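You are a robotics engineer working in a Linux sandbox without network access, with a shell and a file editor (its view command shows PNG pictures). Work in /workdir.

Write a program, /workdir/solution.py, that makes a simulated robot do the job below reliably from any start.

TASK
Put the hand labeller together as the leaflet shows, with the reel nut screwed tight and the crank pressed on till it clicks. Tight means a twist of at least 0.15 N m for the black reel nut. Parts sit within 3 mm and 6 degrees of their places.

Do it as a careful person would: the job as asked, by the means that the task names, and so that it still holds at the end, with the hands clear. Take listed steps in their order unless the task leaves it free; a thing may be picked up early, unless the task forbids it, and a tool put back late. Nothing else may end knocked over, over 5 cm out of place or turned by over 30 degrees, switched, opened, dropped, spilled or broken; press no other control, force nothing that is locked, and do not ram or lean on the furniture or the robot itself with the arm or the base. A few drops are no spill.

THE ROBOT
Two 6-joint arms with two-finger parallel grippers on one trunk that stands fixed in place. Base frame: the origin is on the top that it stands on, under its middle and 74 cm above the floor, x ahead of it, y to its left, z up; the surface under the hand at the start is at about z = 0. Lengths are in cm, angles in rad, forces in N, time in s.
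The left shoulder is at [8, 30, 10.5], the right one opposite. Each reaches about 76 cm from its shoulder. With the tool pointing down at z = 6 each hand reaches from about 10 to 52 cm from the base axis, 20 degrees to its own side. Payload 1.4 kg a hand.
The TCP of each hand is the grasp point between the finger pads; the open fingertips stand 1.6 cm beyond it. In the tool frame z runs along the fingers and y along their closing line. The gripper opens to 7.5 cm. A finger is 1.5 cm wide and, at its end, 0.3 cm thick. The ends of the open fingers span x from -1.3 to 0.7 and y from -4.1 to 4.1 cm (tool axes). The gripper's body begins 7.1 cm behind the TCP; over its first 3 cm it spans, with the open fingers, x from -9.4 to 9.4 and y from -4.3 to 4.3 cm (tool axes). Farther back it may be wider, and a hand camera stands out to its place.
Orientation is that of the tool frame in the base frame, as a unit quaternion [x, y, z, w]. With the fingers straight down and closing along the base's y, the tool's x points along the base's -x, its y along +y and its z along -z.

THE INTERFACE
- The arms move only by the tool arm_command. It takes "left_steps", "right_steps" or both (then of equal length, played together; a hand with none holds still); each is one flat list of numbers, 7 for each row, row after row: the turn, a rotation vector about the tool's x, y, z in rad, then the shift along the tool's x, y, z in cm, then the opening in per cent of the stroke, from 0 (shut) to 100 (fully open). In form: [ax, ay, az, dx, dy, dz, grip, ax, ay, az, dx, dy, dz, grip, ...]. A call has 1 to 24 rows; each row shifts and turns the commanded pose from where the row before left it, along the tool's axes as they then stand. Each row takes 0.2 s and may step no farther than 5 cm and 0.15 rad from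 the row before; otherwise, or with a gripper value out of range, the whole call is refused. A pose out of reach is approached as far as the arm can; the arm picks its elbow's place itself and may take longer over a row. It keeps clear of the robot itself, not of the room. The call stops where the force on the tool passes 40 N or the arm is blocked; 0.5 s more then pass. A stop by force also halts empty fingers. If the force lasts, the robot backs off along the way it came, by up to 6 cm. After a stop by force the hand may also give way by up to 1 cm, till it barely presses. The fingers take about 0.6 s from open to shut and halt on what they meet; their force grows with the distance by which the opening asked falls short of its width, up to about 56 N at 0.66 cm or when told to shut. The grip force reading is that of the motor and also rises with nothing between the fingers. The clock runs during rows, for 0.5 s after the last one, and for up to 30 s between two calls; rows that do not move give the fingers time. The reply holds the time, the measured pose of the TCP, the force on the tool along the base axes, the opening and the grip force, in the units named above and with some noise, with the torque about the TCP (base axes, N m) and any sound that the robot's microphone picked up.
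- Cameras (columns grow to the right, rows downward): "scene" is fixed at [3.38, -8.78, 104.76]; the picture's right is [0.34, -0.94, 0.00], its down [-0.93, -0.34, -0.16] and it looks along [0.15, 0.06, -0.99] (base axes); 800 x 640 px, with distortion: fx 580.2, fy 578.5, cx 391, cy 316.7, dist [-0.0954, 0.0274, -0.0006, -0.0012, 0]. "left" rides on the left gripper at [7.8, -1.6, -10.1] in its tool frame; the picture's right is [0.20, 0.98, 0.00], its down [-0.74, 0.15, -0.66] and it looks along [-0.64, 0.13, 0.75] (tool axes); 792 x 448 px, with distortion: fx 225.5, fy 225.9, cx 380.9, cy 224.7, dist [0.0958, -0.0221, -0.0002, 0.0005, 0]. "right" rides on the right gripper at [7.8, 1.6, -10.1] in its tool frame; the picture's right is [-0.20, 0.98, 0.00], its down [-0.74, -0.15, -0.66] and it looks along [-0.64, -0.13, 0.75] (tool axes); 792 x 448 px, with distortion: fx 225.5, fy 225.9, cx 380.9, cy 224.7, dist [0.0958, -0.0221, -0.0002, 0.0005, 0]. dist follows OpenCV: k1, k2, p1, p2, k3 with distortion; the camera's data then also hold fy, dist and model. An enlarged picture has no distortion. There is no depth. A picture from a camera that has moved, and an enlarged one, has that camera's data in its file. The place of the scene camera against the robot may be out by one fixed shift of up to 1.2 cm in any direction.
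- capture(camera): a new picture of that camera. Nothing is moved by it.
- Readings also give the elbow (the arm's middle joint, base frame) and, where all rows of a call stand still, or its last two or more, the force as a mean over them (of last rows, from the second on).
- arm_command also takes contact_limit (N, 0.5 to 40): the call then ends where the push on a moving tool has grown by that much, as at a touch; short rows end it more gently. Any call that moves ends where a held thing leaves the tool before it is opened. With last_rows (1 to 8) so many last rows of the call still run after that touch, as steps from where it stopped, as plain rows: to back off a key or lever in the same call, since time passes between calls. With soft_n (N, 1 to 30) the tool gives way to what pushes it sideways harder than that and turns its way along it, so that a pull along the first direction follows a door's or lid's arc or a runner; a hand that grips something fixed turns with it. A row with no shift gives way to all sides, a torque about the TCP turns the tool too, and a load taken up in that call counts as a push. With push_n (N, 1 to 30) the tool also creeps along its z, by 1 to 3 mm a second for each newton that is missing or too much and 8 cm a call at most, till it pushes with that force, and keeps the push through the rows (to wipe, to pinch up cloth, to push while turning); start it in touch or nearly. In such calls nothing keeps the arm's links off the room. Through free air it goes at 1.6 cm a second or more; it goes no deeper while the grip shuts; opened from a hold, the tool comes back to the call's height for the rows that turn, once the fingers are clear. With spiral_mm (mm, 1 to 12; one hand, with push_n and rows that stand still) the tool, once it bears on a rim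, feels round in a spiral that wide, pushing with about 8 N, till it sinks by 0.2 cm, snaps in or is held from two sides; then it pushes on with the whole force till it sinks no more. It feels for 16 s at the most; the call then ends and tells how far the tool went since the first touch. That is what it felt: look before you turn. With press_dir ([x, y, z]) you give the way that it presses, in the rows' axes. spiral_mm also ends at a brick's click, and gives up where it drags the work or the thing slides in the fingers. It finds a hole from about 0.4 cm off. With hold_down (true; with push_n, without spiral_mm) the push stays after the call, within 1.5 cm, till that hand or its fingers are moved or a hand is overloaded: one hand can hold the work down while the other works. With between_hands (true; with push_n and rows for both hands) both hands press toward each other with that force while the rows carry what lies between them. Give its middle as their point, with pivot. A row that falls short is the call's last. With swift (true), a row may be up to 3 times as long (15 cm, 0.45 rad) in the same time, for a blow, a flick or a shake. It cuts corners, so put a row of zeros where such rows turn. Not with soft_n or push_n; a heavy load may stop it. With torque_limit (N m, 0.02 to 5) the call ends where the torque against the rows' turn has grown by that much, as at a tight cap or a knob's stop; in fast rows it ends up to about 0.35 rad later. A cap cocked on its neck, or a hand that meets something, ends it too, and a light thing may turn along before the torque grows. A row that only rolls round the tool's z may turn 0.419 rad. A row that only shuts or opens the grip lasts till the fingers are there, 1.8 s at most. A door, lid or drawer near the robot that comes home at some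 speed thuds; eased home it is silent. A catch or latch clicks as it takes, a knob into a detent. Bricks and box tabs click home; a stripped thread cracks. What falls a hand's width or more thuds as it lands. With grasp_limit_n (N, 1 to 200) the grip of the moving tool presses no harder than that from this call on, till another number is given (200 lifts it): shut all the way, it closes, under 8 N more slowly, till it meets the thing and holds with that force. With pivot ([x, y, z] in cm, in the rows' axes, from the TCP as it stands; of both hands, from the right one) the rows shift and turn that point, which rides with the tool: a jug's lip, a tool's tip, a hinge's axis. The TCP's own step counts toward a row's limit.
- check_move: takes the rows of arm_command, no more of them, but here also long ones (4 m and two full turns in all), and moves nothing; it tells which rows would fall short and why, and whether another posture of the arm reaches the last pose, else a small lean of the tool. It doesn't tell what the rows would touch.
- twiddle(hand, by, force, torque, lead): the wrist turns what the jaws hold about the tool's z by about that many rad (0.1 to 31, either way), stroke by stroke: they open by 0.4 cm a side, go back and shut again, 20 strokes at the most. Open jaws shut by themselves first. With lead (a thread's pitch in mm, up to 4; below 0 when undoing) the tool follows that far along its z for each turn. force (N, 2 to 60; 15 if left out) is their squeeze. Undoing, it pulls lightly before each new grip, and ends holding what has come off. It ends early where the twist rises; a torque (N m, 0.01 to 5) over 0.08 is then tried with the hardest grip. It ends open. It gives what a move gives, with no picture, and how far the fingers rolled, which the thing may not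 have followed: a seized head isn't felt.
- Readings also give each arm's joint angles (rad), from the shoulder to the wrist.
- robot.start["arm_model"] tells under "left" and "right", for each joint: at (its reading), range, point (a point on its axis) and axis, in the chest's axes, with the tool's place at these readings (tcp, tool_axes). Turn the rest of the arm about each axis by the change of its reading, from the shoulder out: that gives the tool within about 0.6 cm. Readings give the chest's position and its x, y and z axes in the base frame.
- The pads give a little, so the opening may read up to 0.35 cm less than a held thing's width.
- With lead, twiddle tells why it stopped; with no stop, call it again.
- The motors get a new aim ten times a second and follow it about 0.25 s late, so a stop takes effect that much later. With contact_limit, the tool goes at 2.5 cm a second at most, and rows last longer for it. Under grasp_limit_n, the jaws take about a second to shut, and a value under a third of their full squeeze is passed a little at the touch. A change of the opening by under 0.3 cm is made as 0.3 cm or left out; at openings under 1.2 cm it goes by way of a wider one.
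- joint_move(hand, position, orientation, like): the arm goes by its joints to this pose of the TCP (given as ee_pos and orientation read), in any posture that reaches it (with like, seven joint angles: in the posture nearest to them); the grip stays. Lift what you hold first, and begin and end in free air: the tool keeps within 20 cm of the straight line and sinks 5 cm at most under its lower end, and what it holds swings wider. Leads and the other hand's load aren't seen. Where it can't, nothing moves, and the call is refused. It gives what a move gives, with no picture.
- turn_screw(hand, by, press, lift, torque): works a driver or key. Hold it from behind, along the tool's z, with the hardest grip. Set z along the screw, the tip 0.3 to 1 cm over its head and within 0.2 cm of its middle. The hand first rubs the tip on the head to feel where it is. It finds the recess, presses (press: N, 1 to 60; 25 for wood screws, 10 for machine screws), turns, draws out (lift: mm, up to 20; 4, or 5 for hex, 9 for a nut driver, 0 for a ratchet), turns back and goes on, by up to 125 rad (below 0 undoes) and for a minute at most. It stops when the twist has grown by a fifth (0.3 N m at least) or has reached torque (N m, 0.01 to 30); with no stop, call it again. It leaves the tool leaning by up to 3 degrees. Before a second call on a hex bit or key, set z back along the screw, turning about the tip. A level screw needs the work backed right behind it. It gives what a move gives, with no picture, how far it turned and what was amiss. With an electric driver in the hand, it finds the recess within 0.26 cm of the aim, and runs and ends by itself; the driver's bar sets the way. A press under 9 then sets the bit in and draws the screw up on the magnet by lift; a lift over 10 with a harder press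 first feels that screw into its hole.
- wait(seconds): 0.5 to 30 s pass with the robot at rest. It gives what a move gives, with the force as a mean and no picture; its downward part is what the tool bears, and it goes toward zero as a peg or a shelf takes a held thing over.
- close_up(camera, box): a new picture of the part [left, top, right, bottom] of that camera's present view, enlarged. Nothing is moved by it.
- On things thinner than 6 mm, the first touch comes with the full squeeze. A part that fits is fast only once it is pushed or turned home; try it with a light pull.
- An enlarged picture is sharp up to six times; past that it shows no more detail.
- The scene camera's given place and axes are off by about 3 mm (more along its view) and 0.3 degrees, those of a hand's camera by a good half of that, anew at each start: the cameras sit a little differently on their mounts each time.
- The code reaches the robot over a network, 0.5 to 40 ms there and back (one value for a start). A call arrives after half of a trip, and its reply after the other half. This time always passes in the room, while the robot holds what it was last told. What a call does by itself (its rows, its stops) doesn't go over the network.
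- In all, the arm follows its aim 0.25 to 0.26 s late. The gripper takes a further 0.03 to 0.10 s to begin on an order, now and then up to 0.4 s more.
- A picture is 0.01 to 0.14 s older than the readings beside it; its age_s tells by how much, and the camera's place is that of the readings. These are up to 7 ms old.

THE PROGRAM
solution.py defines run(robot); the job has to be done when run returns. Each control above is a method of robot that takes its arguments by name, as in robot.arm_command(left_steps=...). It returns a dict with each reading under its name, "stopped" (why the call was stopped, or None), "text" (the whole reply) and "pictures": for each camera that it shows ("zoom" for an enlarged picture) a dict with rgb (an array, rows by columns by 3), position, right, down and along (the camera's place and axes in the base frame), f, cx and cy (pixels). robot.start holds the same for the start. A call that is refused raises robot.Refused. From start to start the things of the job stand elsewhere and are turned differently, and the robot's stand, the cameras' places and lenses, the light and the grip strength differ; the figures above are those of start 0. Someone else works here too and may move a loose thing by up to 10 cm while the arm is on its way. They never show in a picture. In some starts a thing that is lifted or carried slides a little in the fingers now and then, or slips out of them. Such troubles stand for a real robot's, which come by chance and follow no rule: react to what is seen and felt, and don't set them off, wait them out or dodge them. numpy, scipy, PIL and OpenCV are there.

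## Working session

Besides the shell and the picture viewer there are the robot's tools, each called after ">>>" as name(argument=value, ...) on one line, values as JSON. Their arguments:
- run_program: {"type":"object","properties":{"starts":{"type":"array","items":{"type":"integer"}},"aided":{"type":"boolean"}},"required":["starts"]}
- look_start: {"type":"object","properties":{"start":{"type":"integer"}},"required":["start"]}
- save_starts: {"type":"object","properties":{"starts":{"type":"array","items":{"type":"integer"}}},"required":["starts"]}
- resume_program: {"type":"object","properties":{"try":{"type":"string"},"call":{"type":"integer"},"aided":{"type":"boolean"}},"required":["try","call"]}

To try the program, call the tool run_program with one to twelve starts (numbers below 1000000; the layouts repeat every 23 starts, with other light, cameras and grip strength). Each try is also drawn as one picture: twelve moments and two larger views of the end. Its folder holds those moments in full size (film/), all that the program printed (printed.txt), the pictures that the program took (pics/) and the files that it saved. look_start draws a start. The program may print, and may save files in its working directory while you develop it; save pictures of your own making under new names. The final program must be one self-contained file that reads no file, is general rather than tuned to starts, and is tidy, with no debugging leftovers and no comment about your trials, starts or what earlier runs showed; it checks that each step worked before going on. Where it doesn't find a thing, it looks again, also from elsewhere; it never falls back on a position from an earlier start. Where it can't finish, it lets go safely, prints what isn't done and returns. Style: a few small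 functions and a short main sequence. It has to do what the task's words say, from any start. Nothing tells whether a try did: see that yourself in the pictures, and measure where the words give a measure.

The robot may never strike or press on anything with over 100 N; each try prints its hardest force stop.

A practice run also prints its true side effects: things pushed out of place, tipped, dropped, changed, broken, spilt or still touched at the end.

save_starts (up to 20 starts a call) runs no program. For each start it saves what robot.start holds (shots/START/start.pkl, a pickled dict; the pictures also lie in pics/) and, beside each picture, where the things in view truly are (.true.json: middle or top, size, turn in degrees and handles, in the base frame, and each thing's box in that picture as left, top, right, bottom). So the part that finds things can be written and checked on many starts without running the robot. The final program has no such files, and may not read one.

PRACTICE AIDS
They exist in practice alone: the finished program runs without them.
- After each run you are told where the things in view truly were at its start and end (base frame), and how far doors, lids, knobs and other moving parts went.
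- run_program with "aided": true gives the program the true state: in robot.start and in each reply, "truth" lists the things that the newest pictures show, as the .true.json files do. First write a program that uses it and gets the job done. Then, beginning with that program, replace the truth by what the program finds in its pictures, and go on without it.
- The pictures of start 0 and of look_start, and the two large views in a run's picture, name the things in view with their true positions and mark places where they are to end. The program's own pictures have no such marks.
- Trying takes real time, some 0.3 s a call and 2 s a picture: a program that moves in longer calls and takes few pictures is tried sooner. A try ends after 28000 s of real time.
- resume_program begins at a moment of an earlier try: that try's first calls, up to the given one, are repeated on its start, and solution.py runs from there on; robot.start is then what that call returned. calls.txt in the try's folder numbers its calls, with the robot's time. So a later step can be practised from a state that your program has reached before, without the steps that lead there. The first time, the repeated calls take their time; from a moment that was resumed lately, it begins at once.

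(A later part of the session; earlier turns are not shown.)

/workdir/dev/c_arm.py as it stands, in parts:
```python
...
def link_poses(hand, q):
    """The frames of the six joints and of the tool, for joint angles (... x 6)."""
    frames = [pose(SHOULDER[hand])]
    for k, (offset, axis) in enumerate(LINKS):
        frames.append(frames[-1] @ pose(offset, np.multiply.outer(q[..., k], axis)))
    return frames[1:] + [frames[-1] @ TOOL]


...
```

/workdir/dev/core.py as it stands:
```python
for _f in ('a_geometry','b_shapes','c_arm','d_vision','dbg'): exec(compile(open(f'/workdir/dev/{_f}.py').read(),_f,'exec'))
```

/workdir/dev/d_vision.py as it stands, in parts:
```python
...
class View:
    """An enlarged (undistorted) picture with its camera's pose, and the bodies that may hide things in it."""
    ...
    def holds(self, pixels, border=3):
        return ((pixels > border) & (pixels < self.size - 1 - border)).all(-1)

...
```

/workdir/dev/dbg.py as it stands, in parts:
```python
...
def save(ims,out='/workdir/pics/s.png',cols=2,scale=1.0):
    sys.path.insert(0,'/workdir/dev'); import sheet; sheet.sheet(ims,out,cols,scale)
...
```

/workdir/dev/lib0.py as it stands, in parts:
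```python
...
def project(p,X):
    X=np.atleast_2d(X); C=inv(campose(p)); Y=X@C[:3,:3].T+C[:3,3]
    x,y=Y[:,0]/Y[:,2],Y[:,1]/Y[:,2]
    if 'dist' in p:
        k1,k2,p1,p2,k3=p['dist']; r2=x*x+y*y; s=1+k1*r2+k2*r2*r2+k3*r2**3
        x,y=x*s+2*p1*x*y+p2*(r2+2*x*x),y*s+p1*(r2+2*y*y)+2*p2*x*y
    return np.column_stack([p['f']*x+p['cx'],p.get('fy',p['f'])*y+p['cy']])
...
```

>>> run_program(starts=[0,1,2,3,4,5,6,7,8,9,10,11], aided=true)

```text
start 0: the program ran to its end; ended at 49 s after 57 calls; force stops 0; side effects: none; picture: runs/007_start0/film.png
truly, at the start (base frame, cm): labeller base middle [28.6, 4.4, 4.3], turned -89.0 degrees; grey reel hub middle [28.6, 34.9, 2.1], turned 35.0 degrees; ampoule label roll middle [39.4, 22.7, 1.9], turned -20.0 degrees; red reel cover middle [11.9, 13.0, 1.1], turned 162.0 degrees; white guide roller middle [14.0, 31.3, 1.4], turned 13.0 degrees; white guide roller middle [16.1, -5.1, 2.2], turned 174.0 degrees; steel peel plate middle [41.7, -1.5, 2.5], turned -89.0 degrees; blue take-up spool middle [38.6, -21.1, 2.3], turned -54.0 degrees; black drive drum middle [39.3, -14.0, 2.8], turned -89.0 degrees; orange ampoule nest middle [9.0, -11.6, 0.8], turned 116.0 degrees; black reel nut middle [39.3, 3.4, 1.5], turned -45.0 degrees; crank middle [29.4, -30.2, 1.1], turned 23.0 degrees; labeller work board middle [30.6, 4.4, 1.0], turned -89.0 degrees; labeller leaflet middle [57.5, 3.0, 13.3], turned -90.0 degrees
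truly, at the end (base frame, cm): labeller base middle [28.6, 4.4, 4.3], turned -89.0 degrees; grey reel hub middle [28.6, 34.9, 2.1], turned 35.0 degrees; ampoule label roll middle [39.4, 22.7, 1.9], turned -20.0 degrees; red reel cover middle [11.9, 13.0, 1.1], turned 162.0 degrees; white guide roller middle [14.0, 31.3, 1.4], turned 13.0 degrees; white guide roller middle [16.1, -5.1, 2.2], turned 174.0 degrees; steel peel plate middle [41.7, -1.5, 2.5], turned -89.0 degrees; blue take-up spool middle [38.6, -21.1, 2.3], turned -54.0 degrees; black drive drum middle [39.3, -14.0, 2.8], turned -89.0 degrees; orange ampoule nest middle [9.0, -11.6, 0.8], turned 116.0 degrees; black reel nut middle [39.3, 3.4, 1.5], turned -45.0 degrees; crank middle [29.4, -30.2, 1.1], turned 23.0 degrees; labeller work board middle [30.6, 4.4, 1.0], turned -89.0 degrees; labeller leaflet middle [57.5, 3.0, 13.3], turned -90.0 degrees

start 1: the program ran to its end; ended at 49 s after 57 calls; force stops 0; side effects: none; picture: runs/007_start1/film.png
truly, at the start (base frame, cm): labeller base middle [32.8, -8.6, 4.3], turned -90.0 degrees; grey reel hub middle [41.8, 23.7, 2.1], turned -118.0 degrees; ampoule label roll middle [34.2, 9.9, 1.9], turned -90.0 degrees; red reel cover middle [24.0, 22.3, 1.5], turned 38.0 degrees; white guide roller middle [21.0, -11.4, 2.2], turned 112.0 degrees; white guide roller middle [15.3, 6.3, 1.4], turned 102.0 degrees; steel peel plate middle [45.8, -14.5, 2.5], turned -90.0 degrees; blue take-up spool middle [30.6, -39.5, 2.3], turned 58.0 degrees; black drive drum middle [44.4, -22.0, 2.8], turned 82.0 degrees; orange ampoule nest middle [18.2, -22.1, 1.3], turned 170.0 degrees; black reel nut middle [47.6, 0.8, 1.5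], turned 7.0 degrees; crank middle [32.1, -32.6, 1.8], turned 26.0 degrees; labeller work board middle [34.8, -8.6, 1.0], turned -90.0 degrees; labeller leaflet middle [62.5, -7.0, 13.3], turned -90.0 degrees; red tape gun middle [24.9, 68.5, 2.9], turned 0.0 degrees
truly, at the end (base frame, cm): labeller base middle [32.8, -8.6, 4.3], turned -90.0 degrees; grey reel hub middle [41.8, 23.7, 2.1], turned -118.0 degrees; ampoule label roll middle [34.2, 9.9, 1.9], turned -90.0 degrees; red reel cover middle [24.0, 22.3, 1.5], turned 38.0 degrees; white guide roller middle [21.0, -11.4, 2.2], turned 112.0 degrees; white guide roller middle [15.3, 6.3, 1.4], turned 102.0 degrees; steel peel plate middle [45.8, -14.5, 2.5], turned -90.0 degrees; blue take-up spool middle [30.6, -39.5, 2.3], turned 58.0 degrees; black drive drum middle [44.4, -22.0, 2.8], turned 82.0 degrees; orange ampoule nest middle [18.2, -22.1, 1.3], turned 170.0 degrees; black reel nut middle [47.6, 0.8, 1.5], turned 7.0 degrees; crank middle [32.1, -32.6, 1.8], turned 26.0 degrees; labeller work board middle [34.8, -8.6, 1.0], turned -90.0 degrees; labeller leaflet middle [62.5, -7.0, 13.3], turned -90.0 degrees

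start 2: the program ran to its end; ended at 48 s after 57 calls; force stops 0; side effects: none; picture: runs/007_start2/film.png
truly, at the start (base frame, cm): labeller base middle [33.0, -2.0, 4.3], turned -90.0 degrees; grey reel hub middle [38.6, 25.9, 2.1], turned -172.0 degrees; ampoule label roll middle [47.0, -0.8, 1.9], turned -79.0 degrees; red reel cover middle [24.4, 20.2, 1.5], turned -164.0 degrees; white guide roller middle [20.1, 2.5, 2.2], turned -68.0 degrees; white guide roller middle [11.7, -15.9, 1.4], turned -165.0 degrees; steel peel plate middle [46.0, -8.0, 2.5], turned -90.0 degrees; blue take-up spool middle [48.6, -31.6, 2.3], turned 80.0 degrees; black drive drum middle [48.1, -16.5, 2.8], turned -91.0 degrees; orange ampoule nest middle [25.7, -23.6, 1.6], turned 125.0 degrees; black reel nut middle [49.8, 12.5, 1.5], turned 106.0 degrees; crank middle [40.5, -31.2, 1.8], turned -155.0 degrees; labeller work board middle [35.0, -2.0, 1.0], turned -90.0 degrees; labeller leaflet middle [62.5, -2.0, 13.3], turned -90.0 degrees
truly, at the end (base frame, cm): labeller base middle [33.0, -2.0, 4.3], turned -90.0 degrees; grey reel hub middle [38.6, 25.9, 2.1], turned -172.0 degrees; ampoule label roll middle [47.0, -0.8, 1.9], turned -79.0 degrees; red reel cover middle [24.4, 20.2, 1.5], turned -164.0 degrees; white guide roller middle [20.1, 2.5, 2.2], turned -68.0 degrees; white guide roller middle [11.7, -15.9, 1.4], turned -165.0 degrees; steel peel plate middle [46.0, -8.0, 2.5], turned -90.0 degrees; blue take-up spool middle [48.6, -31.6, 2.3], turned 80.0 degrees; black drive drum middle [48.1, -16.5, 2.8], turned -91.0 degrees; orange ampoule nest middle [25.7, -23.6, 1.6], turned 125.0 degrees; black reel nut middle [49.8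, 12.5, 1.5], turned 106.0 degrees; crank middle [40.5, -31.2, 1.8], turned -155.0 degrees; labeller work board middle [35.0, -2.0, 1.0], turned -90.0 degrees; labeller leaflet middle [62.5, -2.0, 13.3], turned -90.0 degrees

start 3: the program ran to its end; ended at 49 s after 57 calls; force stops 0; side effects: none; picture: runs/007_start3/film.png
truly, at the start (base frame, cm): labeller base middle [33.0, -2.0, 4.3], turned -90.0 degrees; grey reel hub middle [30.9, 28.1, 2.1], turned 110.0 degrees; ampoule label roll middle [45.8, 8.5, 1.9], turned -10.0 degrees; red reel cover middle [12.1, 15.1, 0.7], turned -124.0 degrees; white guide roller middle [22.0, 6.0, 2.2], turned -73.0 degrees; white guide roller middle [15.3, -12.3, 1.4], turned -51.0 degrees; steel peel plate middle [46.0, -8.0, 2.5], turned -90.0 degrees; blue take-up spool middle [32.4, -20.6, 2.3], turned -66.0 degrees; black drive drum middle [48.4, -23.6, 2.8], turned -68.0 degrees; orange ampoule nest middle [9.2, -14.0, 0.8], turned -17.0 degrees; black reel nut middle [32.5, 17.9, 1.5], turned -116.0 degrees; crank middle [31.4, -32.5, 1.8], turned -102.0 degrees; labeller work board middle [35.0, -2.0, 1.0], turned -90.0 degrees; labeller leaflet middle [61.9, 3.1, 13.3], turned -88.0 degrees
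truly, at the end (base frame, cm): labeller base middle [33.0, -2.0, 4.3], turned -90.0 degrees; grey reel hub middle [30.9, 28.1, 2.1], turned 110.0 degrees; ampoule label roll middle [45.8, 8.5, 1.9], turned -10.0 degrees; red reel cover middle [12.1, 15.1, 0.7], turned -124.0 degrees; white guide roller middle [22.0, 6.0, 2.2], turned -73.0 degrees; white guide roller middle [15.3, -12.3, 1.4], turned -51.0 degrees; steel peel plate middle [46.0, -8.0, 2.5], turned -90.0 degrees; blue take-up spool middle [32.4, -20.6, 2.3], turned -66.0 degrees; black drive drum middle [48.4, -23.6, 2.8], turned -68.0 degrees; orange ampoule nest middle [9.2, -14.0, 0.8], turned -17.0 degrees; black reel nut middle [32.5, 17.9, 1.5], turned -116.0 degrees; crank middle [31.4, -32.5, 1.8], turned -102.0 degrees; labeller work board middle [35.0, -2.0, 1.0], turned -90.0 degrees; labeller leaflet middle [61.9, 3.1, 13.3], turned -88.0 degrees

start 4: the program ran to its end; ended at 48 s after 57 calls; force stops 0; side effects: none; picture: runs/007_start4/film.png
truly, at the start (base frame, cm): labeller base middle [32.9, -9.6, 4.3], turned -90.0 degrees; grey reel hub middle [50.3, 19.9, 2.1], turned 106.0 degrees; ampoule label roll middle [34.5, 8.9, 1.9], turned -90.0 degrees; red reel cover middle [24.3, 20.6, 1.5], turned 41.0 degrees; white guide roller middle [13.6, -7.4, 1.4], turned 14.0 degrees; white guide roller middle [29.8, -37.8, 2.2], turned 102.0 degrees; steel peel plate middle [45.9, -15.7, 2.5], turned -90.0 degrees; blue take-up spool middle [44.2, -39.6, 2.3], turned 92.0 degrees; black drive drum middle [48.2, -25.1, 2.8], turned -172.0 degrees; orange ampoule nest middle [20.7, -33.8, 1.6], turned 126.0 degrees; black reel nut middle [49.4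, -7.3, 1.5], turned 51.0 degrees; crank middle [30.6, -27.0, 1.8], turned -106.0 degrees; labeller work board middle [34.9, -9.6, 1.0], turned -90.0 degrees; labeller leaflet middle [62.5, -12.0, 13.3], turned -90.0 degrees; red tape gun middle [24.9, 63.5, 2.9], turned 0.0 degrees
truly, at the end (base frame, cm): labeller base middle [32.9, -9.6, 4.3], turned -90.0 degrees; grey reel hub middle [50.3, 19.9, 2.1], turned 106.0 degrees; ampoule label roll middle [34.5, 8.9, 1.9], turned -90.0 degrees; red reel cover middle [24.3, 20.6, 1.5], turned 41.0 degrees; white guide roller middle [13.6, -7.4, 1.4], turned 14.0 degrees; white guide roller middle [29.8, -37.8, 2.2], turned 102.0 degrees; steel peel plate middle [45.9, -15.7, 2.5], turned -90.0 degrees; blue take-up spool middle [44.2, -39.6, 2.3], turned 92.0 degrees; black drive drum middle [48.2, -25.1, 2.8], turned -172.0 degrees; orange ampoule nest middle [20.7, -33.8, 1.6], turned 126.0 degrees; black reel nut middle [49.4, -7.3, 1.5], turned 51.0 degrees; crank middle [30.6, -27.0, 1.8], turned -106.0 degrees; labeller work board middle [34.9, -9.6, 1.0], turned -90.0 degrees; labeller leaflet middle [62.5, -12.0, 13.3], turned -90.0 degrees

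start 5: the program ran to its end; ended at 49 s after 57 calls; force stops 0; side effects: none; picture: runs/007_start5/film.png
truly, at the start (base frame, cm): labeller base middle [33.0, 8.0, 4.3], turned -90.0 degrees; grey reel hub middle [44.9, 38.4, 2.1], turned -105.0 degrees; ampoule label roll middle [34.5, 26.5, 1.9], turned -90.0 degrees; red reel cover middle [21.8, 30.5, 1.5], turned 27.0 degrees; white guide roller middle [28.4, 41.9, 1.4], turned 164.0 degrees; white guide roller middle [8.2, -10.8, 1.4], turned -139.0 degrees; steel peel plate middle [46.0, 2.0, 2.5], turned -90.0 degrees; blue take-up spool middle [36.7, -24.1, 2.3], turned 116.0 degrees; black drive drum middle [46.0, -9.0, 2.8], turned 158.0 degrees; orange ampoule nest middle [27.3, -20.7, 1.6], turned 108.0 degrees; black reel nut middle [46.8, 16.0, 1.5], turned -28.0 degrees; crank middle [51.0, -19.7, 1.5], turned 46.0 degrees; labeller work board middle [35.0, 8.0, 1.0], turned -90.0 degrees; labeller leaflet middle [61.6, 8.5, 13.3], turned -89.0 degrees
truly, at the end (base frame, cm): labeller base middle [33.0, 8.0, 4.3], turned -90.0 degrees; grey reel hub middle [44.9, 38.4, 2.1], turned -105.0 degrees; ampoule label roll middle [34.5, 26.5, 1.9], turned -90.0 degrees; red reel cover middle [21.8, 30.5, 1.5], turned 27.0 degrees; white guide roller middle [28.4, 41.9, 1.4], turned 164.0 degrees; white guide roller middle [8.2, -10.8, 1.4], turned -139.0 degrees; steel peel plate middle [46.0, 2.0, 2.5], turned -90.0 degrees; blue take-up spool middle [36.7, -24.1, 2.3], turned 116.0 degrees; black drive drum middle [46.0, -9.0, 2.8], turned 158.0 degrees; black reel nut middle [46.8, 16.0, 1.5], turned -28.0 degrees; crank middle [51.0, -19.7, 1.5], turned 46.0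 degrees; labeller work board middle [35.0, 8.0, 1.0], turned -90.0 degrees; labeller leaflet middle [61.6, 8.5, 13.3], turned -89.0 degrees

start 6: the program ran to its end; ended at 50 s after 57 calls; force stops 0; side effects: none; picture: runs/007_start6/film.png
truly, at the start (base frame, cm): labeller base middle [33.0, 8.0, 4.3], turned -90.0 degrees; grey reel hub middle [32.9, 40.4, 2.1], turned -70.0 degrees; ampoule label roll middle [34.5, 26.5, 1.9], turned -90.0 degrees; red reel cover middle [11.0, 14.7, 0.7], turned -115.0 degrees; white guide roller middle [16.1, -2.5, 1.4], turned -172.0 degrees; white guide roller middle [12.5, 1.7, 1.4], turned 33.0 degrees; steel peel plate middle [46.0, 2.0, 2.5], turned -90.0 degrees; blue take-up spool middle [47.5, -25.6, 2.1], turned -149.0 degrees; black drive drum middle [37.7, -11.7, 2.8], turned 42.0 degrees; orange ampoule nest middle [28.2, -24.2, 1.6], turned 33.0 degrees; black reel nut middle [41.9, 29.0, 1.5], turned 87.0 degrees; crank middle [30.8, -10.6, 1.8], turned -87.0 degrees; labeller work board middle [35.0, 8.0, 1.0], turned -90.0 degrees; labeller leaflet middle [62.1, 8.2, 13.3], turned -89.0 degrees
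truly, at the end (base frame, cm): labeller base middle [33.0, 8.0, 4.3], turned -90.0 degrees; grey reel hub middle [32.9, 40.4, 2.1], turned -70.0 degrees; ampoule label roll middle [34.5, 26.5, 1.9], turned -90.0 degrees; red reel cover middle [11.0, 14.7, 0.7], turned -115.0 degrees; white guide roller middle [16.1, -2.5, 1.4], turned -172.0 degrees; white guide roller middle [12.5, 1.7, 1.4], turned 33.0 degrees; steel peel plate middle [46.0, 2.0, 2.5], turned -90.0 degrees; blue take-up spool middle [47.5, -25.6, 2.1], turned -149.0 degrees; black drive drum middle [37.7, -11.7, 2.8], turned 42.0 degrees; orange ampoule nest middle [28.2, -24.2, 1.6], turned 33.0 degrees; black reel nut middle [41.9, 29.0, 1.5], turned 87.0 degrees; crank middle [30.8, -10.6, 1.8], turned -87.0 degrees; labeller work board middle [35.0, 8.0, 1.0], turned -90.0 degrees; labeller leaflet middle [62.1, 8.2, 13.3], turned -89.0 degrees

start 7: the program ran to its end; ended at 49 s after 57 calls; force stops 0; side effects: none; picture: runs/007_start7/film.png
truly, at the start (base frame, cm): labeller base middle [28.0, 8.0, 4.3], turned -90.0 degrees; grey reel hub middle [44.4, 38.3, 2.1], turned 142.0 degrees; ampoule label roll middle [29.5, 26.5, 1.9], turned -90.0 degrees; red reel cover middle [20.7, 38.6, 1.5], turned -166.0 degrees; white guide roller middle [11.3, -0.3, 1.4], turned -114.0 degrees; white guide roller middle [8.3, -9.4, 1.4], turned -138.0 degrees; steel peel plate middle [41.0, 2.0, 2.5], turned -90.0 degrees; blue take-up spool middle [26.8, -13.0, 2.3], turned 74.0 degrees; black drive drum middle [39.4, -3.9, 2.8], turned -96.0 degrees; orange ampoule nest middle [18.0, -15.2, 1.6], turned -3.0 degrees; black reel nut middle [43.1, 10.2, 1.5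], turned -161.0 degrees; crank middle [33.6, -18.1, 1.8], turned 96.0 degrees; labeller work board middle [30.0, 8.0, 1.0], turned -90.0 degrees; labeller leaflet middle [57.5, 8.0, 13.3], turned -90.0 degrees
truly, at the end (base frame, cm): labeller base middle [28.0, 8.0, 4.3], turned -90.0 degrees; grey reel hub middle [44.4, 38.3, 2.1], turned 142.0 degrees; ampoule label roll middle [29.5, 26.5, 1.9], turned -90.0 degrees; red reel cover middle [20.7, 38.6, 1.5], turned -166.0 degrees; white guide roller middle [11.3, -0.3, 1.4], turned -114.0 degrees; white guide roller middle [8.3, -9.4, 1.4], turned -138.0 degrees; steel peel plate middle [41.0, 2.0, 2.5], turned -90.0 degrees; blue take-up spool middle [26.8, -13.0, 2.3], turned 74.0 degrees; black drive drum middle [39.4, -3.9, 2.8], turned -96.0 degrees; orange ampoule nest middle [18.0, -15.2, 1.6], turned -3.0 degrees; black reel nut middle [43.1, 10.2, 1.5], turned -161.0 degrees; crank middle [33.6, -18.1, 1.8], turned 96.0 degrees; labeller work board middle [30.0, 8.0, 1.0], turned -90.0 degrees; labeller leaflet middle [57.5, 8.0, 13.3], turned -90.0 degrees

start 8: the program ran to its end; ended at 48 s after 57 calls; force stops 0; side effects: none; picture: runs/007_start8/film.png
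truly, at the start (base frame, cm): labeller base middle [33.0, -12.0, 4.3], turned -90.0 degrees; grey reel hub middle [41.5, 18.8, 2.1], turned -147.0 degrees; ampoule label roll middle [47.9, -0.1, 1.9], turned -159.0 degrees; red reel cover middle [18.9, 17.8, 1.3], turned 57.0 degrees; white guide roller middle [23.2, -21.1, 2.2], turned -75.0 degrees; white guide roller middle [15.2, -15.8, 1.4], turned 6.0 degrees; steel peel plate middle [46.0, -18.0, 2.5], turned -90.0 degrees; blue take-up spool middle [46.6, -44.7, 2.3], turned 144.0 degrees; black drive drum middle [46.5, -11.6, 2.8], turned -56.0 degrees; orange ampoule nest middle [21.0, -37.1, 1.6], turned -132.0 degrees; black reel nut middle [40.5, 6.6, 1.5], turned 149.0 degrees; crank middle [32.7, -44.4, 1.7], turned -178.0 degrees; labeller work board middle [35.0, -12.0, 1.0], turned -90.0 degrees; labeller leaflet middle [62.5, -12.0, 13.3], turned -90.0 degrees; red tape gun middle [24.9, 63.5, 2.9], turned 0.0 degrees
truly, at the end (base frame, cm): labeller base middle [33.0, -12.0, 4.3], turned -90.0 degrees; grey reel hub middle [41.5, 18.8, 2.1], turned -147.0 degrees; ampoule label roll middle [47.9, -0.1, 1.9], turned -159.0 degrees; red reel cover middle [18.9, 17.8, 1.3], turned 57.0 degrees; white guide roller middle [23.2, -21.1, 2.2], turned -75.0 degrees; white guide roller middle [15.2, -15.8, 1.4], turned 6.0 degrees; steel peel plate middle [46.0, -18.0, 2.5], turned -90.0 degrees; blue take-up spool middle [46.6, -44.7, 2.3], turned 144.0 degrees; black drive drum middle [46.5, -11.6, 2.8], turned -56.0 degrees; orange ampoule nest middle [21.0, -37.1, 1.6], turned -132.0 degrees; black reel nut middle [40.5, 6.6, 1.5], turned 149.0 degrees; crank middle [32.7, -44.4, 1.7],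 turned -178.0 degrees; labeller work board middle [35.0, -12.0, 1.0], turned -90.0 degrees; labeller leaflet middle [62.5, -12.0, 13.3], turned -90.0 degrees

start 9: the program ran to its end; ended at 48 s after 57 calls; force stops 0; side effects: none; picture: runs/007_start9/film.png
truly, at the start (base frame, cm): labeller base middle [28.0, 13.0, 4.3], turned -90.0 degrees; grey reel hub middle [40.9, 39.8, 2.1], turned -90.0 degrees; ampoule label roll middle [42.0, 13.5, 1.9], turned 173.0 degrees; red reel cover middle [5.1, 15.7, 0.7], turned -158.0 degrees; white guide roller middle [8.5, 5.8, 1.4], turned -96.0 degrees; white guide roller middle [13.5, 6.0, 0.9], turned 90.0 degrees; steel peel plate middle [41.0, 7.0, 2.5], turned -90.0 degrees; blue take-up spool middle [31.9, -19.2, 2.3], turned 15.0 degrees; black drive drum middle [36.6, -4.0, 2.8], turned 2.0 degrees; orange ampoule nest middle [15.6, -17.7, 1.6], turned 135.0 degrees; black reel nut middle [35.6, 29.6, 1.5], turned -135.0 degrees; crank middle [29.5, -11.8, 2.8], turned -90.0 degrees; labeller work board middle [30.0, 13.0, 1.0], turned -90.0 degrees; labeller leaflet middle [57.3, 11.6, 13.3], turned -91.0 degrees
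truly, at the end (base frame, cm): labeller base middle [28.0, 13.0, 4.3], turned -90.0 degrees; grey reel hub middle [40.9, 39.8, 2.1], turned -90.0 degrees; ampoule label roll middle [42.0, 13.5, 1.9], turned 173.0 degrees; red reel cover middle [5.1, 15.7, 0.7], turned -158.0 degrees; white guide roller middle [8.5, 5.8, 1.4], turned -96.0 degrees; white guide roller middle [13.5, 6.0, 0.9], turned 90.0 degrees; steel peel plate middle [41.0, 7.0, 2.5], turned -90.0 degrees; blue take-up spool middle [31.9, -19.2, 2.3], turned 15.0 degrees; black drive drum middle [36.6, -4.0, 2.8], turned 2.0 degrees; orange ampoule nest middle [15.6, -17.7, 1.6], turned 135.0 degrees; black reel nut middle [35.6, 29.6, 1.5], turned -135.0 degrees; crank middle [29.5, -11.8, 2.8], turned -90.0 degrees; labeller work board middle [30.0, 13.0, 1.0], turned -90.0 degrees; labeller leaflet middle [57.3, 11.6, 13.3], turned -91.0 degrees

start 10: the program ran to its end; ended at 48 s after 57 calls; force stops 0; side effects: none; picture: runs/007_start10/film.png
truly, at the start (base frame, cm): labeller base middle [33.1, -10.1, 4.3], turned -90.0 degrees; grey reel hub middle [38.9, 21.4, 2.1], turned -27.0 degrees; ampoule label roll middle [39.6, 10.0, 1.9], turned 50.0 degrees; red reel cover middle [23.4, 13.2, 1.5], turned -161.0 degrees; white guide roller middle [21.7, -10.6, 2.2], turned -7.0 degrees; white guide roller middle [12.6, -16.7, 1.4], turned -79.0 degrees; steel peel plate middle [46.1, -16.2, 2.5], turned -90.0 degrees; blue take-up spool middle [38.1, -37.3, 2.3], turned -62.0 degrees; black drive drum middle [44.6, -9.9, 2.8], turned -70.0 degrees; orange ampoule nest middle [30.1, -39.6, 1.6], turned 90.0 degrees; black reel nut middle [43.7, -22.4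, 1.5], turned -32.0 degrees; crank middle [41.9, -44.0, 1.5], turned 2.0 degrees; labeller work board middle [35.1, -10.1, 1.0], turned -90.0 degrees; labeller leaflet middle [62.3, -13.3, 13.3], turned -89.0 degrees; red tape gun middle [24.9, 63.5, 2.9], turned 0.0 degrees
truly, at the end (base frame, cm): labeller base middle [33.1, -10.1, 4.3], turned -90.0 degrees; grey reel hub middle [38.9, 21.4, 2.1], turned -27.0 degrees; ampoule label roll middle [39.6, 10.0, 1.9], turned 50.0 degrees; red reel cover middle [23.4, 13.2, 1.5], turned -161.0 degrees; white guide roller middle [21.7, -10.6, 2.2], turned -7.0 degrees; white guide roller middle [12.6, -16.7, 1.4], turned -79.0 degrees; steel peel plate middle [46.1, -16.2, 2.5], turned -90.0 degrees; blue take-up spool middle [38.1, -37.3, 2.3], turned -62.0 degrees; black drive drum middle [44.6, -9.9, 2.8], turned -70.0 degrees; orange ampoule nest middle [30.1, -39.6, 1.6], turned 90.0 degrees; black reel nut middle [43.7, -22.4, 1.5], turned -32.0 degrees; crank middle [41.9, -44.0, 1.5], turned 2.0 degrees; labeller work board middle [35.1, -10.1, 1.0], turned -90.0 degrees; labeller leaflet middle [62.3, -13.3, 13.3], turned -89.0 degrees

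start 11: the program ran to its end; ended at 49 s after 57 calls; force stops 0; side effects: none; picture: runs/007_start11/film.png
truly, at the start (base frame, cm): labeller base middle [35.4, 3.2, 4.3], turned 3.0 degrees; grey reel hub middle [48.2, 29.2, 2.1], turned -161.0 degrees; ampoule label roll middle [34.5, 16.5, 1.9], turned -90.0 degrees; red reel cover middle [30.4, 28.5, 1.5], turned 60.0 degrees; white guide roller middle [15.4, -4.7, 1.4], turned -153.0 degrees; white guide roller middle [20.9, -26.3, 2.2], turned 39.0 degrees; steel peel plate middle [46.0, -8.0, 2.5], turned -90.0 degrees; blue take-up spool middle [41.0, -36.2, 2.0], turned 116.0 degrees; black drive drum middle [46.9, -21.1, 2.8], turned -63.0 degrees; orange ampoule nest middle [22.2, -13.6, 1.6], turned 175.0 degrees; black reel nut middle [49.7, -10.4, 1.5], turned 142.0 degrees; crank middle [33.1, -34.4, 1.7], turned 118.0 degrees; labeller work board middle [35.0, -2.0, 1.0], turned -90.0 degrees; labeller leaflet middle [62.5, -2.0, 13.3], turned -90.0 degrees
truly, at the end (base frame, cm): labeller base middle [35.4, 3.2, 4.3], turned 3.0 degrees; grey reel hub middle [48.2, 29.2, 2.1], turned -161.0 degrees; ampoule label roll middle [34.5, 16.5, 1.9], turned -90.0 degrees; red reel cover middle [30.4, 28.5, 1.5], turned 60.0 degrees; white guide roller middle [15.4, -4.7, 1.4], turned -153.0 degrees; white guide roller middle [20.9, -26.3, 2.2], turned 39.0 degrees; steel peel plate middle [46.0, -8.0, 2.5], turned -90.0 degrees; blue take-up spool middle [41.0, -36.2, 2.0], turned 116.0 degrees; black drive drum middle [46.9, -21.1, 2.8], turned -63.0 degrees; orange ampoule nest middle [22.2, -13.6, 1.6], turned 175.0 degrees; black reel nut middle [49.7,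 -10.4, 1.5], turned 142.0 degrees; crank middle [33.1, -34.4, 1.7], turned 118.0 degrees; labeller work board middle [35.0, -2.0, 1.0], turned -90.0 degrees; labeller leaflet middle [62.5, -2.0, 13.3], turned -90.0 degrees
```

```bash
cd /workdir; cat > /tmp/st.py <<'E'
exec(open('/workdir/dev/core.py').read())
from scipy.optimize import least_squares
for s in (0,1,2,3,4,5):
    h,log=ld(f'runs/007_start{s}/steps.pkl'); qc=np.degrees([l[0] for l in log]); q=np.degrees([l[1] for l in log])
    if s==0:
        print(log[3][4][:60], '...', log[3][4][-300:])
        for a,b,l in list(zip(qc,q,log))[:20]: print((a-qc[0]).round(2),(b-a).round(2),l[2],l[3])
    out=[]
    for j in range(6):
        def sim(x):
            y=q[0,j]; r=[]
            for c,m in zip(qc[:,j],q[:,j]):
                y=np.clip(y,c+x[0]-abs(x[1]),c+x[0]+abs(x[1])); r.append(y-m)
            return r
        R=least_squares(sim,[np.mean(q[:,j]-qc[:,j]),0.2]); out.append(f'b{R.x[0]:.2f} d{abs(R.x[1]):.2f} r{np.std(R.fun):.2f}')
    print(s,h,' | '.join(out))
E
python3 /tmp/st.py
```

```text
t: 14.3
left_ee_pos: [32.74, 5.96, 13.1]
left_orientation: [ ... h: 7.51
right_grasp_force: 0.1
right_joint angles: [-0.115, -0.703, 0.0, 1.691, 0.218, 1.552, 0.012]
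right_elbow: [-8.98, -28.32, 30.59]
left joints allow a turn about the tool's z of: [2.094, -2.094]
chest position: [0.0, -0.01, 10.52]
chest axes: [[1.0, 0.0, 0.0], [0.0, 1.0, 0.0], [0.0, 0.0, 1.0]]
[0. 0. 0. 0. 0. 0.] [ 0.35  0.14 -0.59  0.52 -0.71 -0.3 ] [1.7, -0.3, 0.5] 12.1
[-0.28 -0.51 -0.25  0.03 -1.86 -0.18] [ 0.48  0.44 -0.5   0.52  0.06  0.13] [0.7, -0.9, -0.4] 12.8
[-0.47 -0.62 -0.33 -0.06 -1.74  0.14] [ 0.39  0.4  -0.4   0.43 -0.22 -0.18] [-1.4, 1.0, -2.3] 13.6
[-0.4  -0.65 -0.31  0.03 -1.73  0.06] [ 0.44  0.28 -0.26  0.18 -0.13 -0.01] [0.9, -2.0, -0.2] 14.3
[-0.77 -0.83 -0.23 -0.78 -1.89 -0.06] [ 0.4   0.3  -0.46  0.62 -0.26  0.07] [3.4, -2.4, 1.4] 15.0
[-0.77 -0.83 -0.23 -0.78 -1.89 -0.06] [ 0.35  0.14 -0.22  0.32 -0.35  0.03] [2.4, -1.9, 0.5] 17.5
[-0.68 -0.69 -0.49 -0.88 -1.27  1.13] [ 0.44  0.14 -0.29  0.38 -0.56 -0.38] [1.4, -0.5, 0.3] 18.2
[-0.87 -0.46 -0.28 -0.65 -1.19  1.04] [ 0.34  0.24 -0.46  0.3  -0.7   0.01] [2.6, -1.9, 1.0] 19.1
[-0.77 -0.37 -0.22 -0.61 -1.31  1.04] [ 0.34  0.1  -0.3   0.22 -0.63  0.01] [-1.2, 0.2, -0.4] 19.8
[-0.12 -1.66  0.18  0.25  0.08 -1.33] [ 0.18  0.42 -0.56  0.22 -0.91  0.18] [3.1, -2.6, 2.1] 20.5
[-0.14 -1.72  0.26  0.2   0.12 -1.36] [ 0.2   0.58 -0.75  0.41 -1.01  0.21] [1.1, -2.8, 1.8] 21.2
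[-0.14 -1.72  0.26  0.2   0.12 -1.36] [ 0.26  0.53 -0.68  0.35 -0.88  0.26] [1.4, -1.6, 1.4] 23.7
[ 0.1  -1.52  0.36 -0.46  0.13 -1.15] [ 0.23  0.47 -0.7   0.58 -0.94  0.16] [1.7, -2.6, 0.7] 24.5
[ 0.01 -1.25  0.16 -0.66  0.41 -1.14] [ 0.26  0.14 -0.19  0.24 -0.83  0.17] [1.4, -2.4, 2.2] 25.2
[ 2.01 -1.06 -0.47 -1.42 -1.77 -3.69] [ 0.24  0.06 -0.05  0.42 -0.41  0.43] [1.9, -0.5, 1.5] 25.9
[ 2.59  0.23 -1.23  1.96 -2.34 -0.54] [ 0.2  -0.19 -0.02 -0.19 -0.23  0.02] [-2.4, 2.0, -0.7] 26.6
[ 2.57  0.2  -1.22  2.06 -2.33 -0.6 ] [ 0.34 -0.09  0.   -0.18 -0.14  0.18] [1.3, -0.6, 0.0] 27.4
[ 2.57  0.2  -1.22  2.06 -2.33 -0.6 ] [ 0.37 -0.09  0.03 -0.2  -0.15  0.06] [-0.1, -0.9, 0.1] 29.9
[ 2.36  0.27 -1.07  2.01 -2.65 -0.34] [ 0.33 -0.14  0.02 -0.1  -0.13 -0.05] [-1.3, 1.8, -0.4] 30.6
[ 2.17  0.17 -0.97  1.34 -2.54 -0.52] [ 0.2  -0.07  0.21  0.02 -0.42 -0.03] [2.4, -2.2, 1.2] 31.3
0 left b0.27 d0.06 r0.10 | b0.13 d0.16 r0.16 | b-0.21 d0.18 r0.30 | b0.17 d0.12 r0.21 | b-0.53 d0.38 r0.14 | b0.11 d0.27 r0.11
1 right b0.13 d0.07 r0.17 | b0.17 d0.10 r0.16 | b-0.41 d0.00 r0.24 | b-0.05 d0.17 r0.15 | b0.28 d0.31 r0.12 | b0.07 d0.19 r0.19
2 right b-0.32 d0.08 r0.15 | b0.04 d0.28 r0.17 | b-0.41 d0.05 r0.29 | b-0.25 d0.30 r0.17 | b0.25 d0.26 r0.12 | b-0.47 d0.26 r0.12
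3 left b0.58 d0.04 r0.10 | b0.29 d0.11 r0.15 | b-0.29 d0.04 r0.19 | b0.05 d0.18 r0.16 | b-0.45 d0.26 r0.14 | b0.28 d0.34 r0.17
4 right b0.21 d0.06 r0.09 | b0.41 d0.05 r0.11 | b-1.12 d0.01 r0.15 | b0.55 d0.15 r0.13 | b0.25 d0.26 r0.11 | b-0.03 d0.30 r0.14
5 right b-0.42 d0.06 r0.08 | b-0.27 d0.05 r0.09 | b0.20 d0.07 r0.18 | b0.15 d0.14 r0.16 | b0.20 d0.30 r0.10 | b-0.26 d0.17 r0.17
```

```bash
cd /workdir; cat > /tmp/st.py <<'E'
exec(open('/workdir/dev/core.py').read())
import re
np.set_printoptions(precision=2,suppress=True,floatmode='fixed',sign=' ')
for s in (0,4):
    h,log=ld(f'runs/007_start{s}/steps.pkl'); C=link_poses(h,np.array([l[0] for l in log]))[-1]; M=link_poses(h,np.array([l[1] for l in log]))[-1]
    J=np.array([eval(re.search(h+r'_joint angles: (\[.*\])',l[4]).group(1)) for l in log])[:,[0,1,3,4,5,6]]
    qc=np.array([l[0] for l in log])
    for k in range(1,24):
        print('cmd mm',10*(C[k,:3,3]-C[k-1,:3,3]),'got',10*(M[k,:3,3]-M[k-1,:3,3]),'lag',10*(M[k,:3,3]-C[k,:3,3]),'dqc',np.degrees(qc[k]-qc[k-1]),'dq',np.degrees(J[k]-J[k-1]))
    print()
E
python3 /tmp/st.py
```

```text
cmd mm [ 2.87  2.12  4.24] got [ 2.00  1.50  2.00] lag [ 1.99  2.17 -0.42] dqc [-0.28 -0.51 -0.25  0.03 -1.86 -0.18] dq [ 0.17 -0.23 -0.17  0.00  1.20 -0.11]
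cmd mm [-0.37 -1.43  1.07] got [-0.40 -1.40  0.90] lag [ 1.96  2.20 -0.59] dqc [-0.19 -0.11 -0.08 -0.09  0.12  0.31] dq [ 0.23 -0.17 -0.11 -0.11  0.00 -0.23]
cmd mm [-0.11  0.58  0.08] got [ 0.30  0.40  0.20] lag [ 2.37  2.02 -0.47] dqc [ 0.07 -0.03  0.02  0.09  0.01 -0.07] dq [-0.11  0.00  0.11  0.00  0.00  0.00]
cmd mm [ 0.86 -3.48  1.02] got [ 0.30 -2.60  1.70] lag [ 1.81  2.90  0.22] dqc [-0.37 -0.18  0.09 -0.81 -0.17 -0.13] dq [ 0.52 -0.29  0.00 -0.52  0.29  0.11]
cmd mm [ 0.00  0.00  0.00] got [ 0.10 -0.20 -0.10] lag [ 1.91  2.70  0.12] dqc [ 0.00  0.00  0.00  0.00  0.00  0.00] dq [ 0.00  0.00  0.17 -0.17  0.00 -0.11]
cmd mm [ 0.91 -1.37  0.44] got [ 1.50 -0.80  0.80] lag [ 2.49  3.27  0.47] dqc [ 0.09  0.14 -0.26 -0.10  0.63  1.19] dq [-0.23  0.00 -0.29 -0.23 -0.40 -0.80]
cmd mm [-2.25  0.08 -2.45] got [-1.40 -0.60 -2.20] lag [ 3.35  2.59  0.72] dqc [-0.19  0.23  0.20  0.23  0.08 -0.09] dq [ 0.23  0.29  0.11  0.11  0.00 -0.17]
cmd mm [ 0.39  0.97 -0.86] got [ 0.00  1.10 -0.80] lag [ 2.96  2.72  0.78] dqc [ 0.10  0.09  0.07  0.04 -0.12 -0.00] dq [ 0.00  0.11  0.11  0.00  0.11  0.00]
cmd mm [-5.52  2.79  5.31] got [-4.70  1.90  4.70] lag [ 3.78  1.83  0.17] dqc [ 0.66 -1.29  0.40  0.86  1.39 -2.37] dq [-0.52 -1.03  0.17  0.97 -1.09  2.12]
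cmd mm [-0.29 -0.07 -0.05] got [ 0.00  0.20 -0.20] lag [ 4.07  2.10  0.03] dqc [-0.02 -0.06  0.09 -0.05  0.03 -0.03] dq [ 0.00  0.00  0.00  0.00  0.00  0.00]
cmd mm [ 0.00  0.00  0.00] got [ 0.00  0.10 -0.00] lag [ 4.07  2.20  0.03] dqc [ 0.00  0.00  0.00  0.00  0.00  0.00] dq [-0.11  0.00  0.00  0.00  0.00  0.00]
cmd mm [ 2.94 -0.56 -1.34] got [ 2.20 -0.00 -1.00] lag [ 3.33  2.76  0.37] dqc [ 0.24  0.20  0.10 -0.66  0.02  0.21] dq [-0.17  0.11  0.11 -0.46  0.00 -0.11]
cmd mm [ 0.35 -2.21 -0.56] got [-0.30 -1.80 -1.00] lag [ 2.68  3.17 -0.07] dqc [-0.09  0.27 -0.20 -0.20  0.28  0.01] dq [ 0.11  0.00  0.17 -0.40 -0.29  0.11]
cmd mm [ 15.69   8.85   2.34] got [ 13.80   9.00   2.10] lag [ 0.78  3.33 -0.31] dqc [ 2.00  0.19 -0.63 -0.76 -2.18 -2.56] dq [-2.01  0.17 -0.57 -0.63  1.66  2.29]
cmd mm [-3.14 12.88 -5.30] got [-2.10 10.50 -3.70] lag [ 1.83  0.95  1.29] dqc [ 0.58  1.29 -0.75  3.38 -0.57  3.15] dq [-0.63  1.03 -0.57  2.81  0.29 -2.81]
cmd mm [-0.53  0.15  0.13] got [-0.10  0.80 -0.60] lag [ 2.26  1.60  0.56] dqc [-0.02 -0.04  0.01  0.10  0.02 -0.06] dq [-0.11  0.00  0.06  0.00  0.00  0.00]
cmd mm [ 0.00  0.00  0.00] got [ 0.00  0.10 -0.10] lag [ 2.26  1.70  0.46] dqc [ 0.00  0.00  0.00  0.00  0.00  0.00] dq [ 0.00  0.00  0.11  0.00  0.00 -0.11]
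cmd mm [-0.36  0.09 -1.07] got [-0.90  0.10 -0.80] lag [ 1.72  1.71  0.73] dqc [-0.21  0.08  0.15 -0.05 -0.32  0.26] dq [ 0.23  0.00  0.11  0.00  0.34 -0.11]
cmd mm [ 0.80 -2.87  0.34] got [-0.10 -2.10 -0.90] lag [ 0.82  2.48 -0.51] dqc [-0.19 -0.11  0.09 -0.68  0.12 -0.17] dq [ 0.29  0.00  0.29 -0.52  0.06  0.11]
cmd mm [-0.10 -0.41 -0.21] got [-0.00  0.10 -0.00] lag [ 0.92  2.99 -0.30] dqc [-0.00  0.01  0.03 -0.08  0.14  0.07] dq [ 0.00  0.00  0.00  0.00  0.00  0.00]
cmd mm [-0.30  0.43 -0.55] got [ 0.40 -0.70  0.90] lag [ 1.61  1.87  1.16] dqc [ 0.04  0.06  0.04  0.08  0.01 -0.14] dq [ 0.11  0.11 -0.40  0.11  0.00  0.00]
cmd mm [ 2.09 -2.38  7.78] got [ 2.00 -2.20  5.50] lag [ 1.53  2.05 -1.12] dqc [-0.77 -1.42  0.26 -1.14 -2.06 -2.09] dq [ 0.57 -1.20  0.52 -1.20  1.55  1.83]
cmd mm [ 0.00  0.00  0.00] got [-0.10  0.00 -0.00] lag [ 1.43  2.05 -1.12] dqc [ 0.00  0.00  0.00  0.00  0.00  0.00] dq [ 0.00  0.00  0.00  0.00  0.00  0.00]

cmd mm [-1.89  3.03  4.24] got [-0.90  2.10  2.20] lag [ 0.61  1.45  1.68] dqc [-0.28 -0.51 -0.25  0.03 -1.86 -0.18] dq [-0.29 -0.40  0.00 -0.17 -1.26  0.00]
cmd mm [ 1.39 -0.48  1.07] got [ 1.90  0.00  2.60] lag [ 1.11  1.93  3.21] dqc [-0.19 -0.11 -0.08 -0.09  0.12  0.31] dq [-0.23 -0.11 -0.40  0.00  0.00  0.17]
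cmd mm [-0.58 -0.07  0.08] got [-0.60  0.60  0.00] lag [ 1.10  2.59  3.13] dqc [ 0.07 -0.03  0.02  0.09  0.01 -0.07] dq [ 0.11  0.00  0.00  0.00  0.00  0.11]
cmd mm [ 3.53  0.58  1.02] got [ 2.90  0.00  0.40] lag [ 0.46  2.01  2.52] dqc [-0.37 -0.18  0.09 -0.81 -0.17 -0.13] dq [-0.29 -0.17  0.17 -0.69  0.00  0.00]
cmd mm [ 0.00  0.00  0.00] got [ 0.00  0.00 -0.10] lag [ 0.46  2.01  2.42] dqc [ 0.00  0.00  0.00  0.00  0.00  0.00] dq [ 0.00  0.00  0.00  0.00  0.00  0.00]
cmd mm [ 1.43  0.80  0.44] got [ 0.90 -0.10  0.40] lag [-0.07  1.11  2.37] dqc [ 0.09  0.14 -0.26 -0.10  0.63  1.19] dq [-0.11  0.00  0.00 -0.11  0.00  0.52]
cmd mm [-0.26 -2.24 -2.45] got [ 1.40 -0.90 -1.50] lag [ 1.59  2.45  3.32] dqc [-0.19  0.23  0.20  0.23  0.08 -0.09] dq [-0.11  0.11  0.23 -0.29  0.40  0.17]
cmd mm [-0.93  0.47 -0.86] got [-0.80  0.50 -1.00] lag [ 1.72  2.49  3.18] dqc [ 0.10  0.09  0.07  0.04 -0.12 -0.00] dq [ 0.11  0.06  0.00  0.00 -0.11  0.00]
cmd mm [-3.21 -5.27  5.31] got [-3.30 -4.30  3.90] lag [ 1.64  3.46  1.77] dqc [ 0.66 -1.29  0.40  0.86  1.39 -2.37] dq [ 0.57 -0.86  0.29  0.97  1.09 -1.72]
cmd mm [ 0.05 -0.30 -0.05] got [-0.70 -0.80 -0.70] lag [ 0.89  2.95  1.13] dqc [-0.02 -0.06  0.09 -0.05  0.03 -0.03] dq [-0.06 -0.11  0.17  0.00  0.00  0.00]
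cmd mm [ 0.00  0.00  0.00] got [-0.10 -0.10  0.00] lag [ 0.79  2.85  1.13] dqc [ 0.00  0.00  0.00  0.00  0.00  0.00] dq [ 0.00  0.00  0.00  0.00  0.00  0.00]
cmd mm [ 0.79  2.89 -1.34] got [ 0.10  2.60  0.10] lag [ 0.09  2.57  2.57] dqc [ 0.24  0.20  0.10 -0.66  0.02  0.21] dq [ 0.34  0.11 -0.11 -0.40  0.23  0.00]
cmd mm [ 2.23  0.17 -0.56] got [ 2.20 -0.20 -0.60] lag [ 0.06  2.19  2.53] dqc [-0.09  0.27 -0.20 -0.20  0.28  0.01] dq [-0.17  0.06  0.11 -0.40  0.06 -0.06]
cmd mm [-7.55 16.36  2.34] got [-6.40 14.60  2.60] lag [ 1.21  0.43  2.79] dqc [ 2.00  0.19 -0.63 -0.76 -2.18 -2.56] dq [ 1.89  0.34 -0.86 -0.29 -1.66 -2.29]
cmd mm [-13.10  -2.12  -5.30] got [-11.50  -0.80  -5.00] lag [ 2.82  1.75  3.09] dqc [ 0.58  1.29 -0.75  3.38 -0.57  3.15] dq [ 0.63  1.26 -0.80  2.86 -0.52  2.35]
cmd mm [-0.20 -0.52  0.13] got [-0.40  0.40  0.00] lag [ 2.61  2.67  2.96] dqc [-0.02 -0.04  0.01  0.10  0.02 -0.06] dq [ 0.06  0.00  0.00  0.00 -0.11  0.11]
cmd mm [ 0.00  0.00  0.00] got [-0.10 -0.00  0.00] lag [ 2.51  2.67  2.96] dqc [ 0.00  0.00  0.00  0.00  0.00  0.00] dq [ 0.00  0.00  0.00  0.00  0.00  0.00]
cmd mm [-0.12 -0.35 -1.07] got [ 0.40 -0.70 -0.70] lag [ 3.03  2.32  3.33] dqc [-0.21  0.08  0.15 -0.05 -0.32  0.26] dq [-0.29  0.11 -0.11  0.11 -0.17  0.00]
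cmd mm [ 2.93  0.57  0.34] got [ 0.20  0.10 -1.60] lag [ 0.30  1.85  1.39] dqc [-0.19 -0.11  0.09 -0.68  0.12 -0.17] dq [ 0.00 -0.11  0.57 -0.57  0.06  0.23]
cmd mm [ 0.41 -0.13 -0.21] got [ 0.50 -0.30 -0.00] lag [ 0.40  1.69  1.60] dqc [-0.00  0.01  0.03 -0.08  0.14  0.07] dq [-0.11  0.00  0.00  0.00 -0.06  0.00]
cmd mm [-0.45 -0.26 -0.55] got [ 0.00  0.00  0.00] lag [ 0.85  1.95  2.16] dqc [ 0.04  0.06  0.04  0.08  0.01 -0.14] dq [ 0.00  0.00  0.00  0.00  0.00  0.00]
cmd mm [ 2.55  1.90  7.78] got [ 2.70  0.70  8.10] lag [ 0.99  0.74  2.48] dqc [-0.77 -1.42  0.26 -1.14 -2.06 -2.09] dq [-0.86 -1.49  0.34 -1.03 -1.95 -1.83]
cmd mm [ 0.00  0.00  0.00] got [ 0.00 -0.10 -0.10] lag [ 0.99  0.64  2.38] dqc [ 0.00  0.00  0.00  0.00  0.00  0.00] dq [ 0.00  0.00  0.00  0.00  0.00  0.00]
```

```bash
cd /workdir
cat > /tmp/m.py <<'E'
exec(open('/workdir/dev/core.py').read())
ims=[]
for s in range(12):
    ds=[ld(f) for f in sorted(glob.glob(f'runs/007_start{s}/p00[0-6]*'))]
    xs,ys=np.meshgrid(np.arange(60,-5,-.2),np.arange(55,-55,-.2),indexing='ij'); P=np.stack([xs,ys,np.full_like(xs,1.0)],-1)
    M=np.zeros(xs.shape+(3,),np.float32)
    for d in ds:
        v=View(d['pic']); u=v.project(P).astype(np.float32); ok=v.holds(u); M[ok]=cv2.remap(v.image,u,None,cv2.INTER_LINEAR)[ok]
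    ims.append(M.astype(np.uint8))
save(ims,cols=3)
print(ds[0]['truth'].keys() if isinstance(ds[0]['truth'],dict) else ds[0]['truth'][0])
E
python3 /tmp/m.py
```

```text
{'name': 'labeller base', 'centre': [35.4, 3.2, 4.3], 'size': [26.0, 15.0, 6.9], 'yaw': 3.0, 'tilt': 0, 'foot_top_z': [0.8, 7.7]}
```

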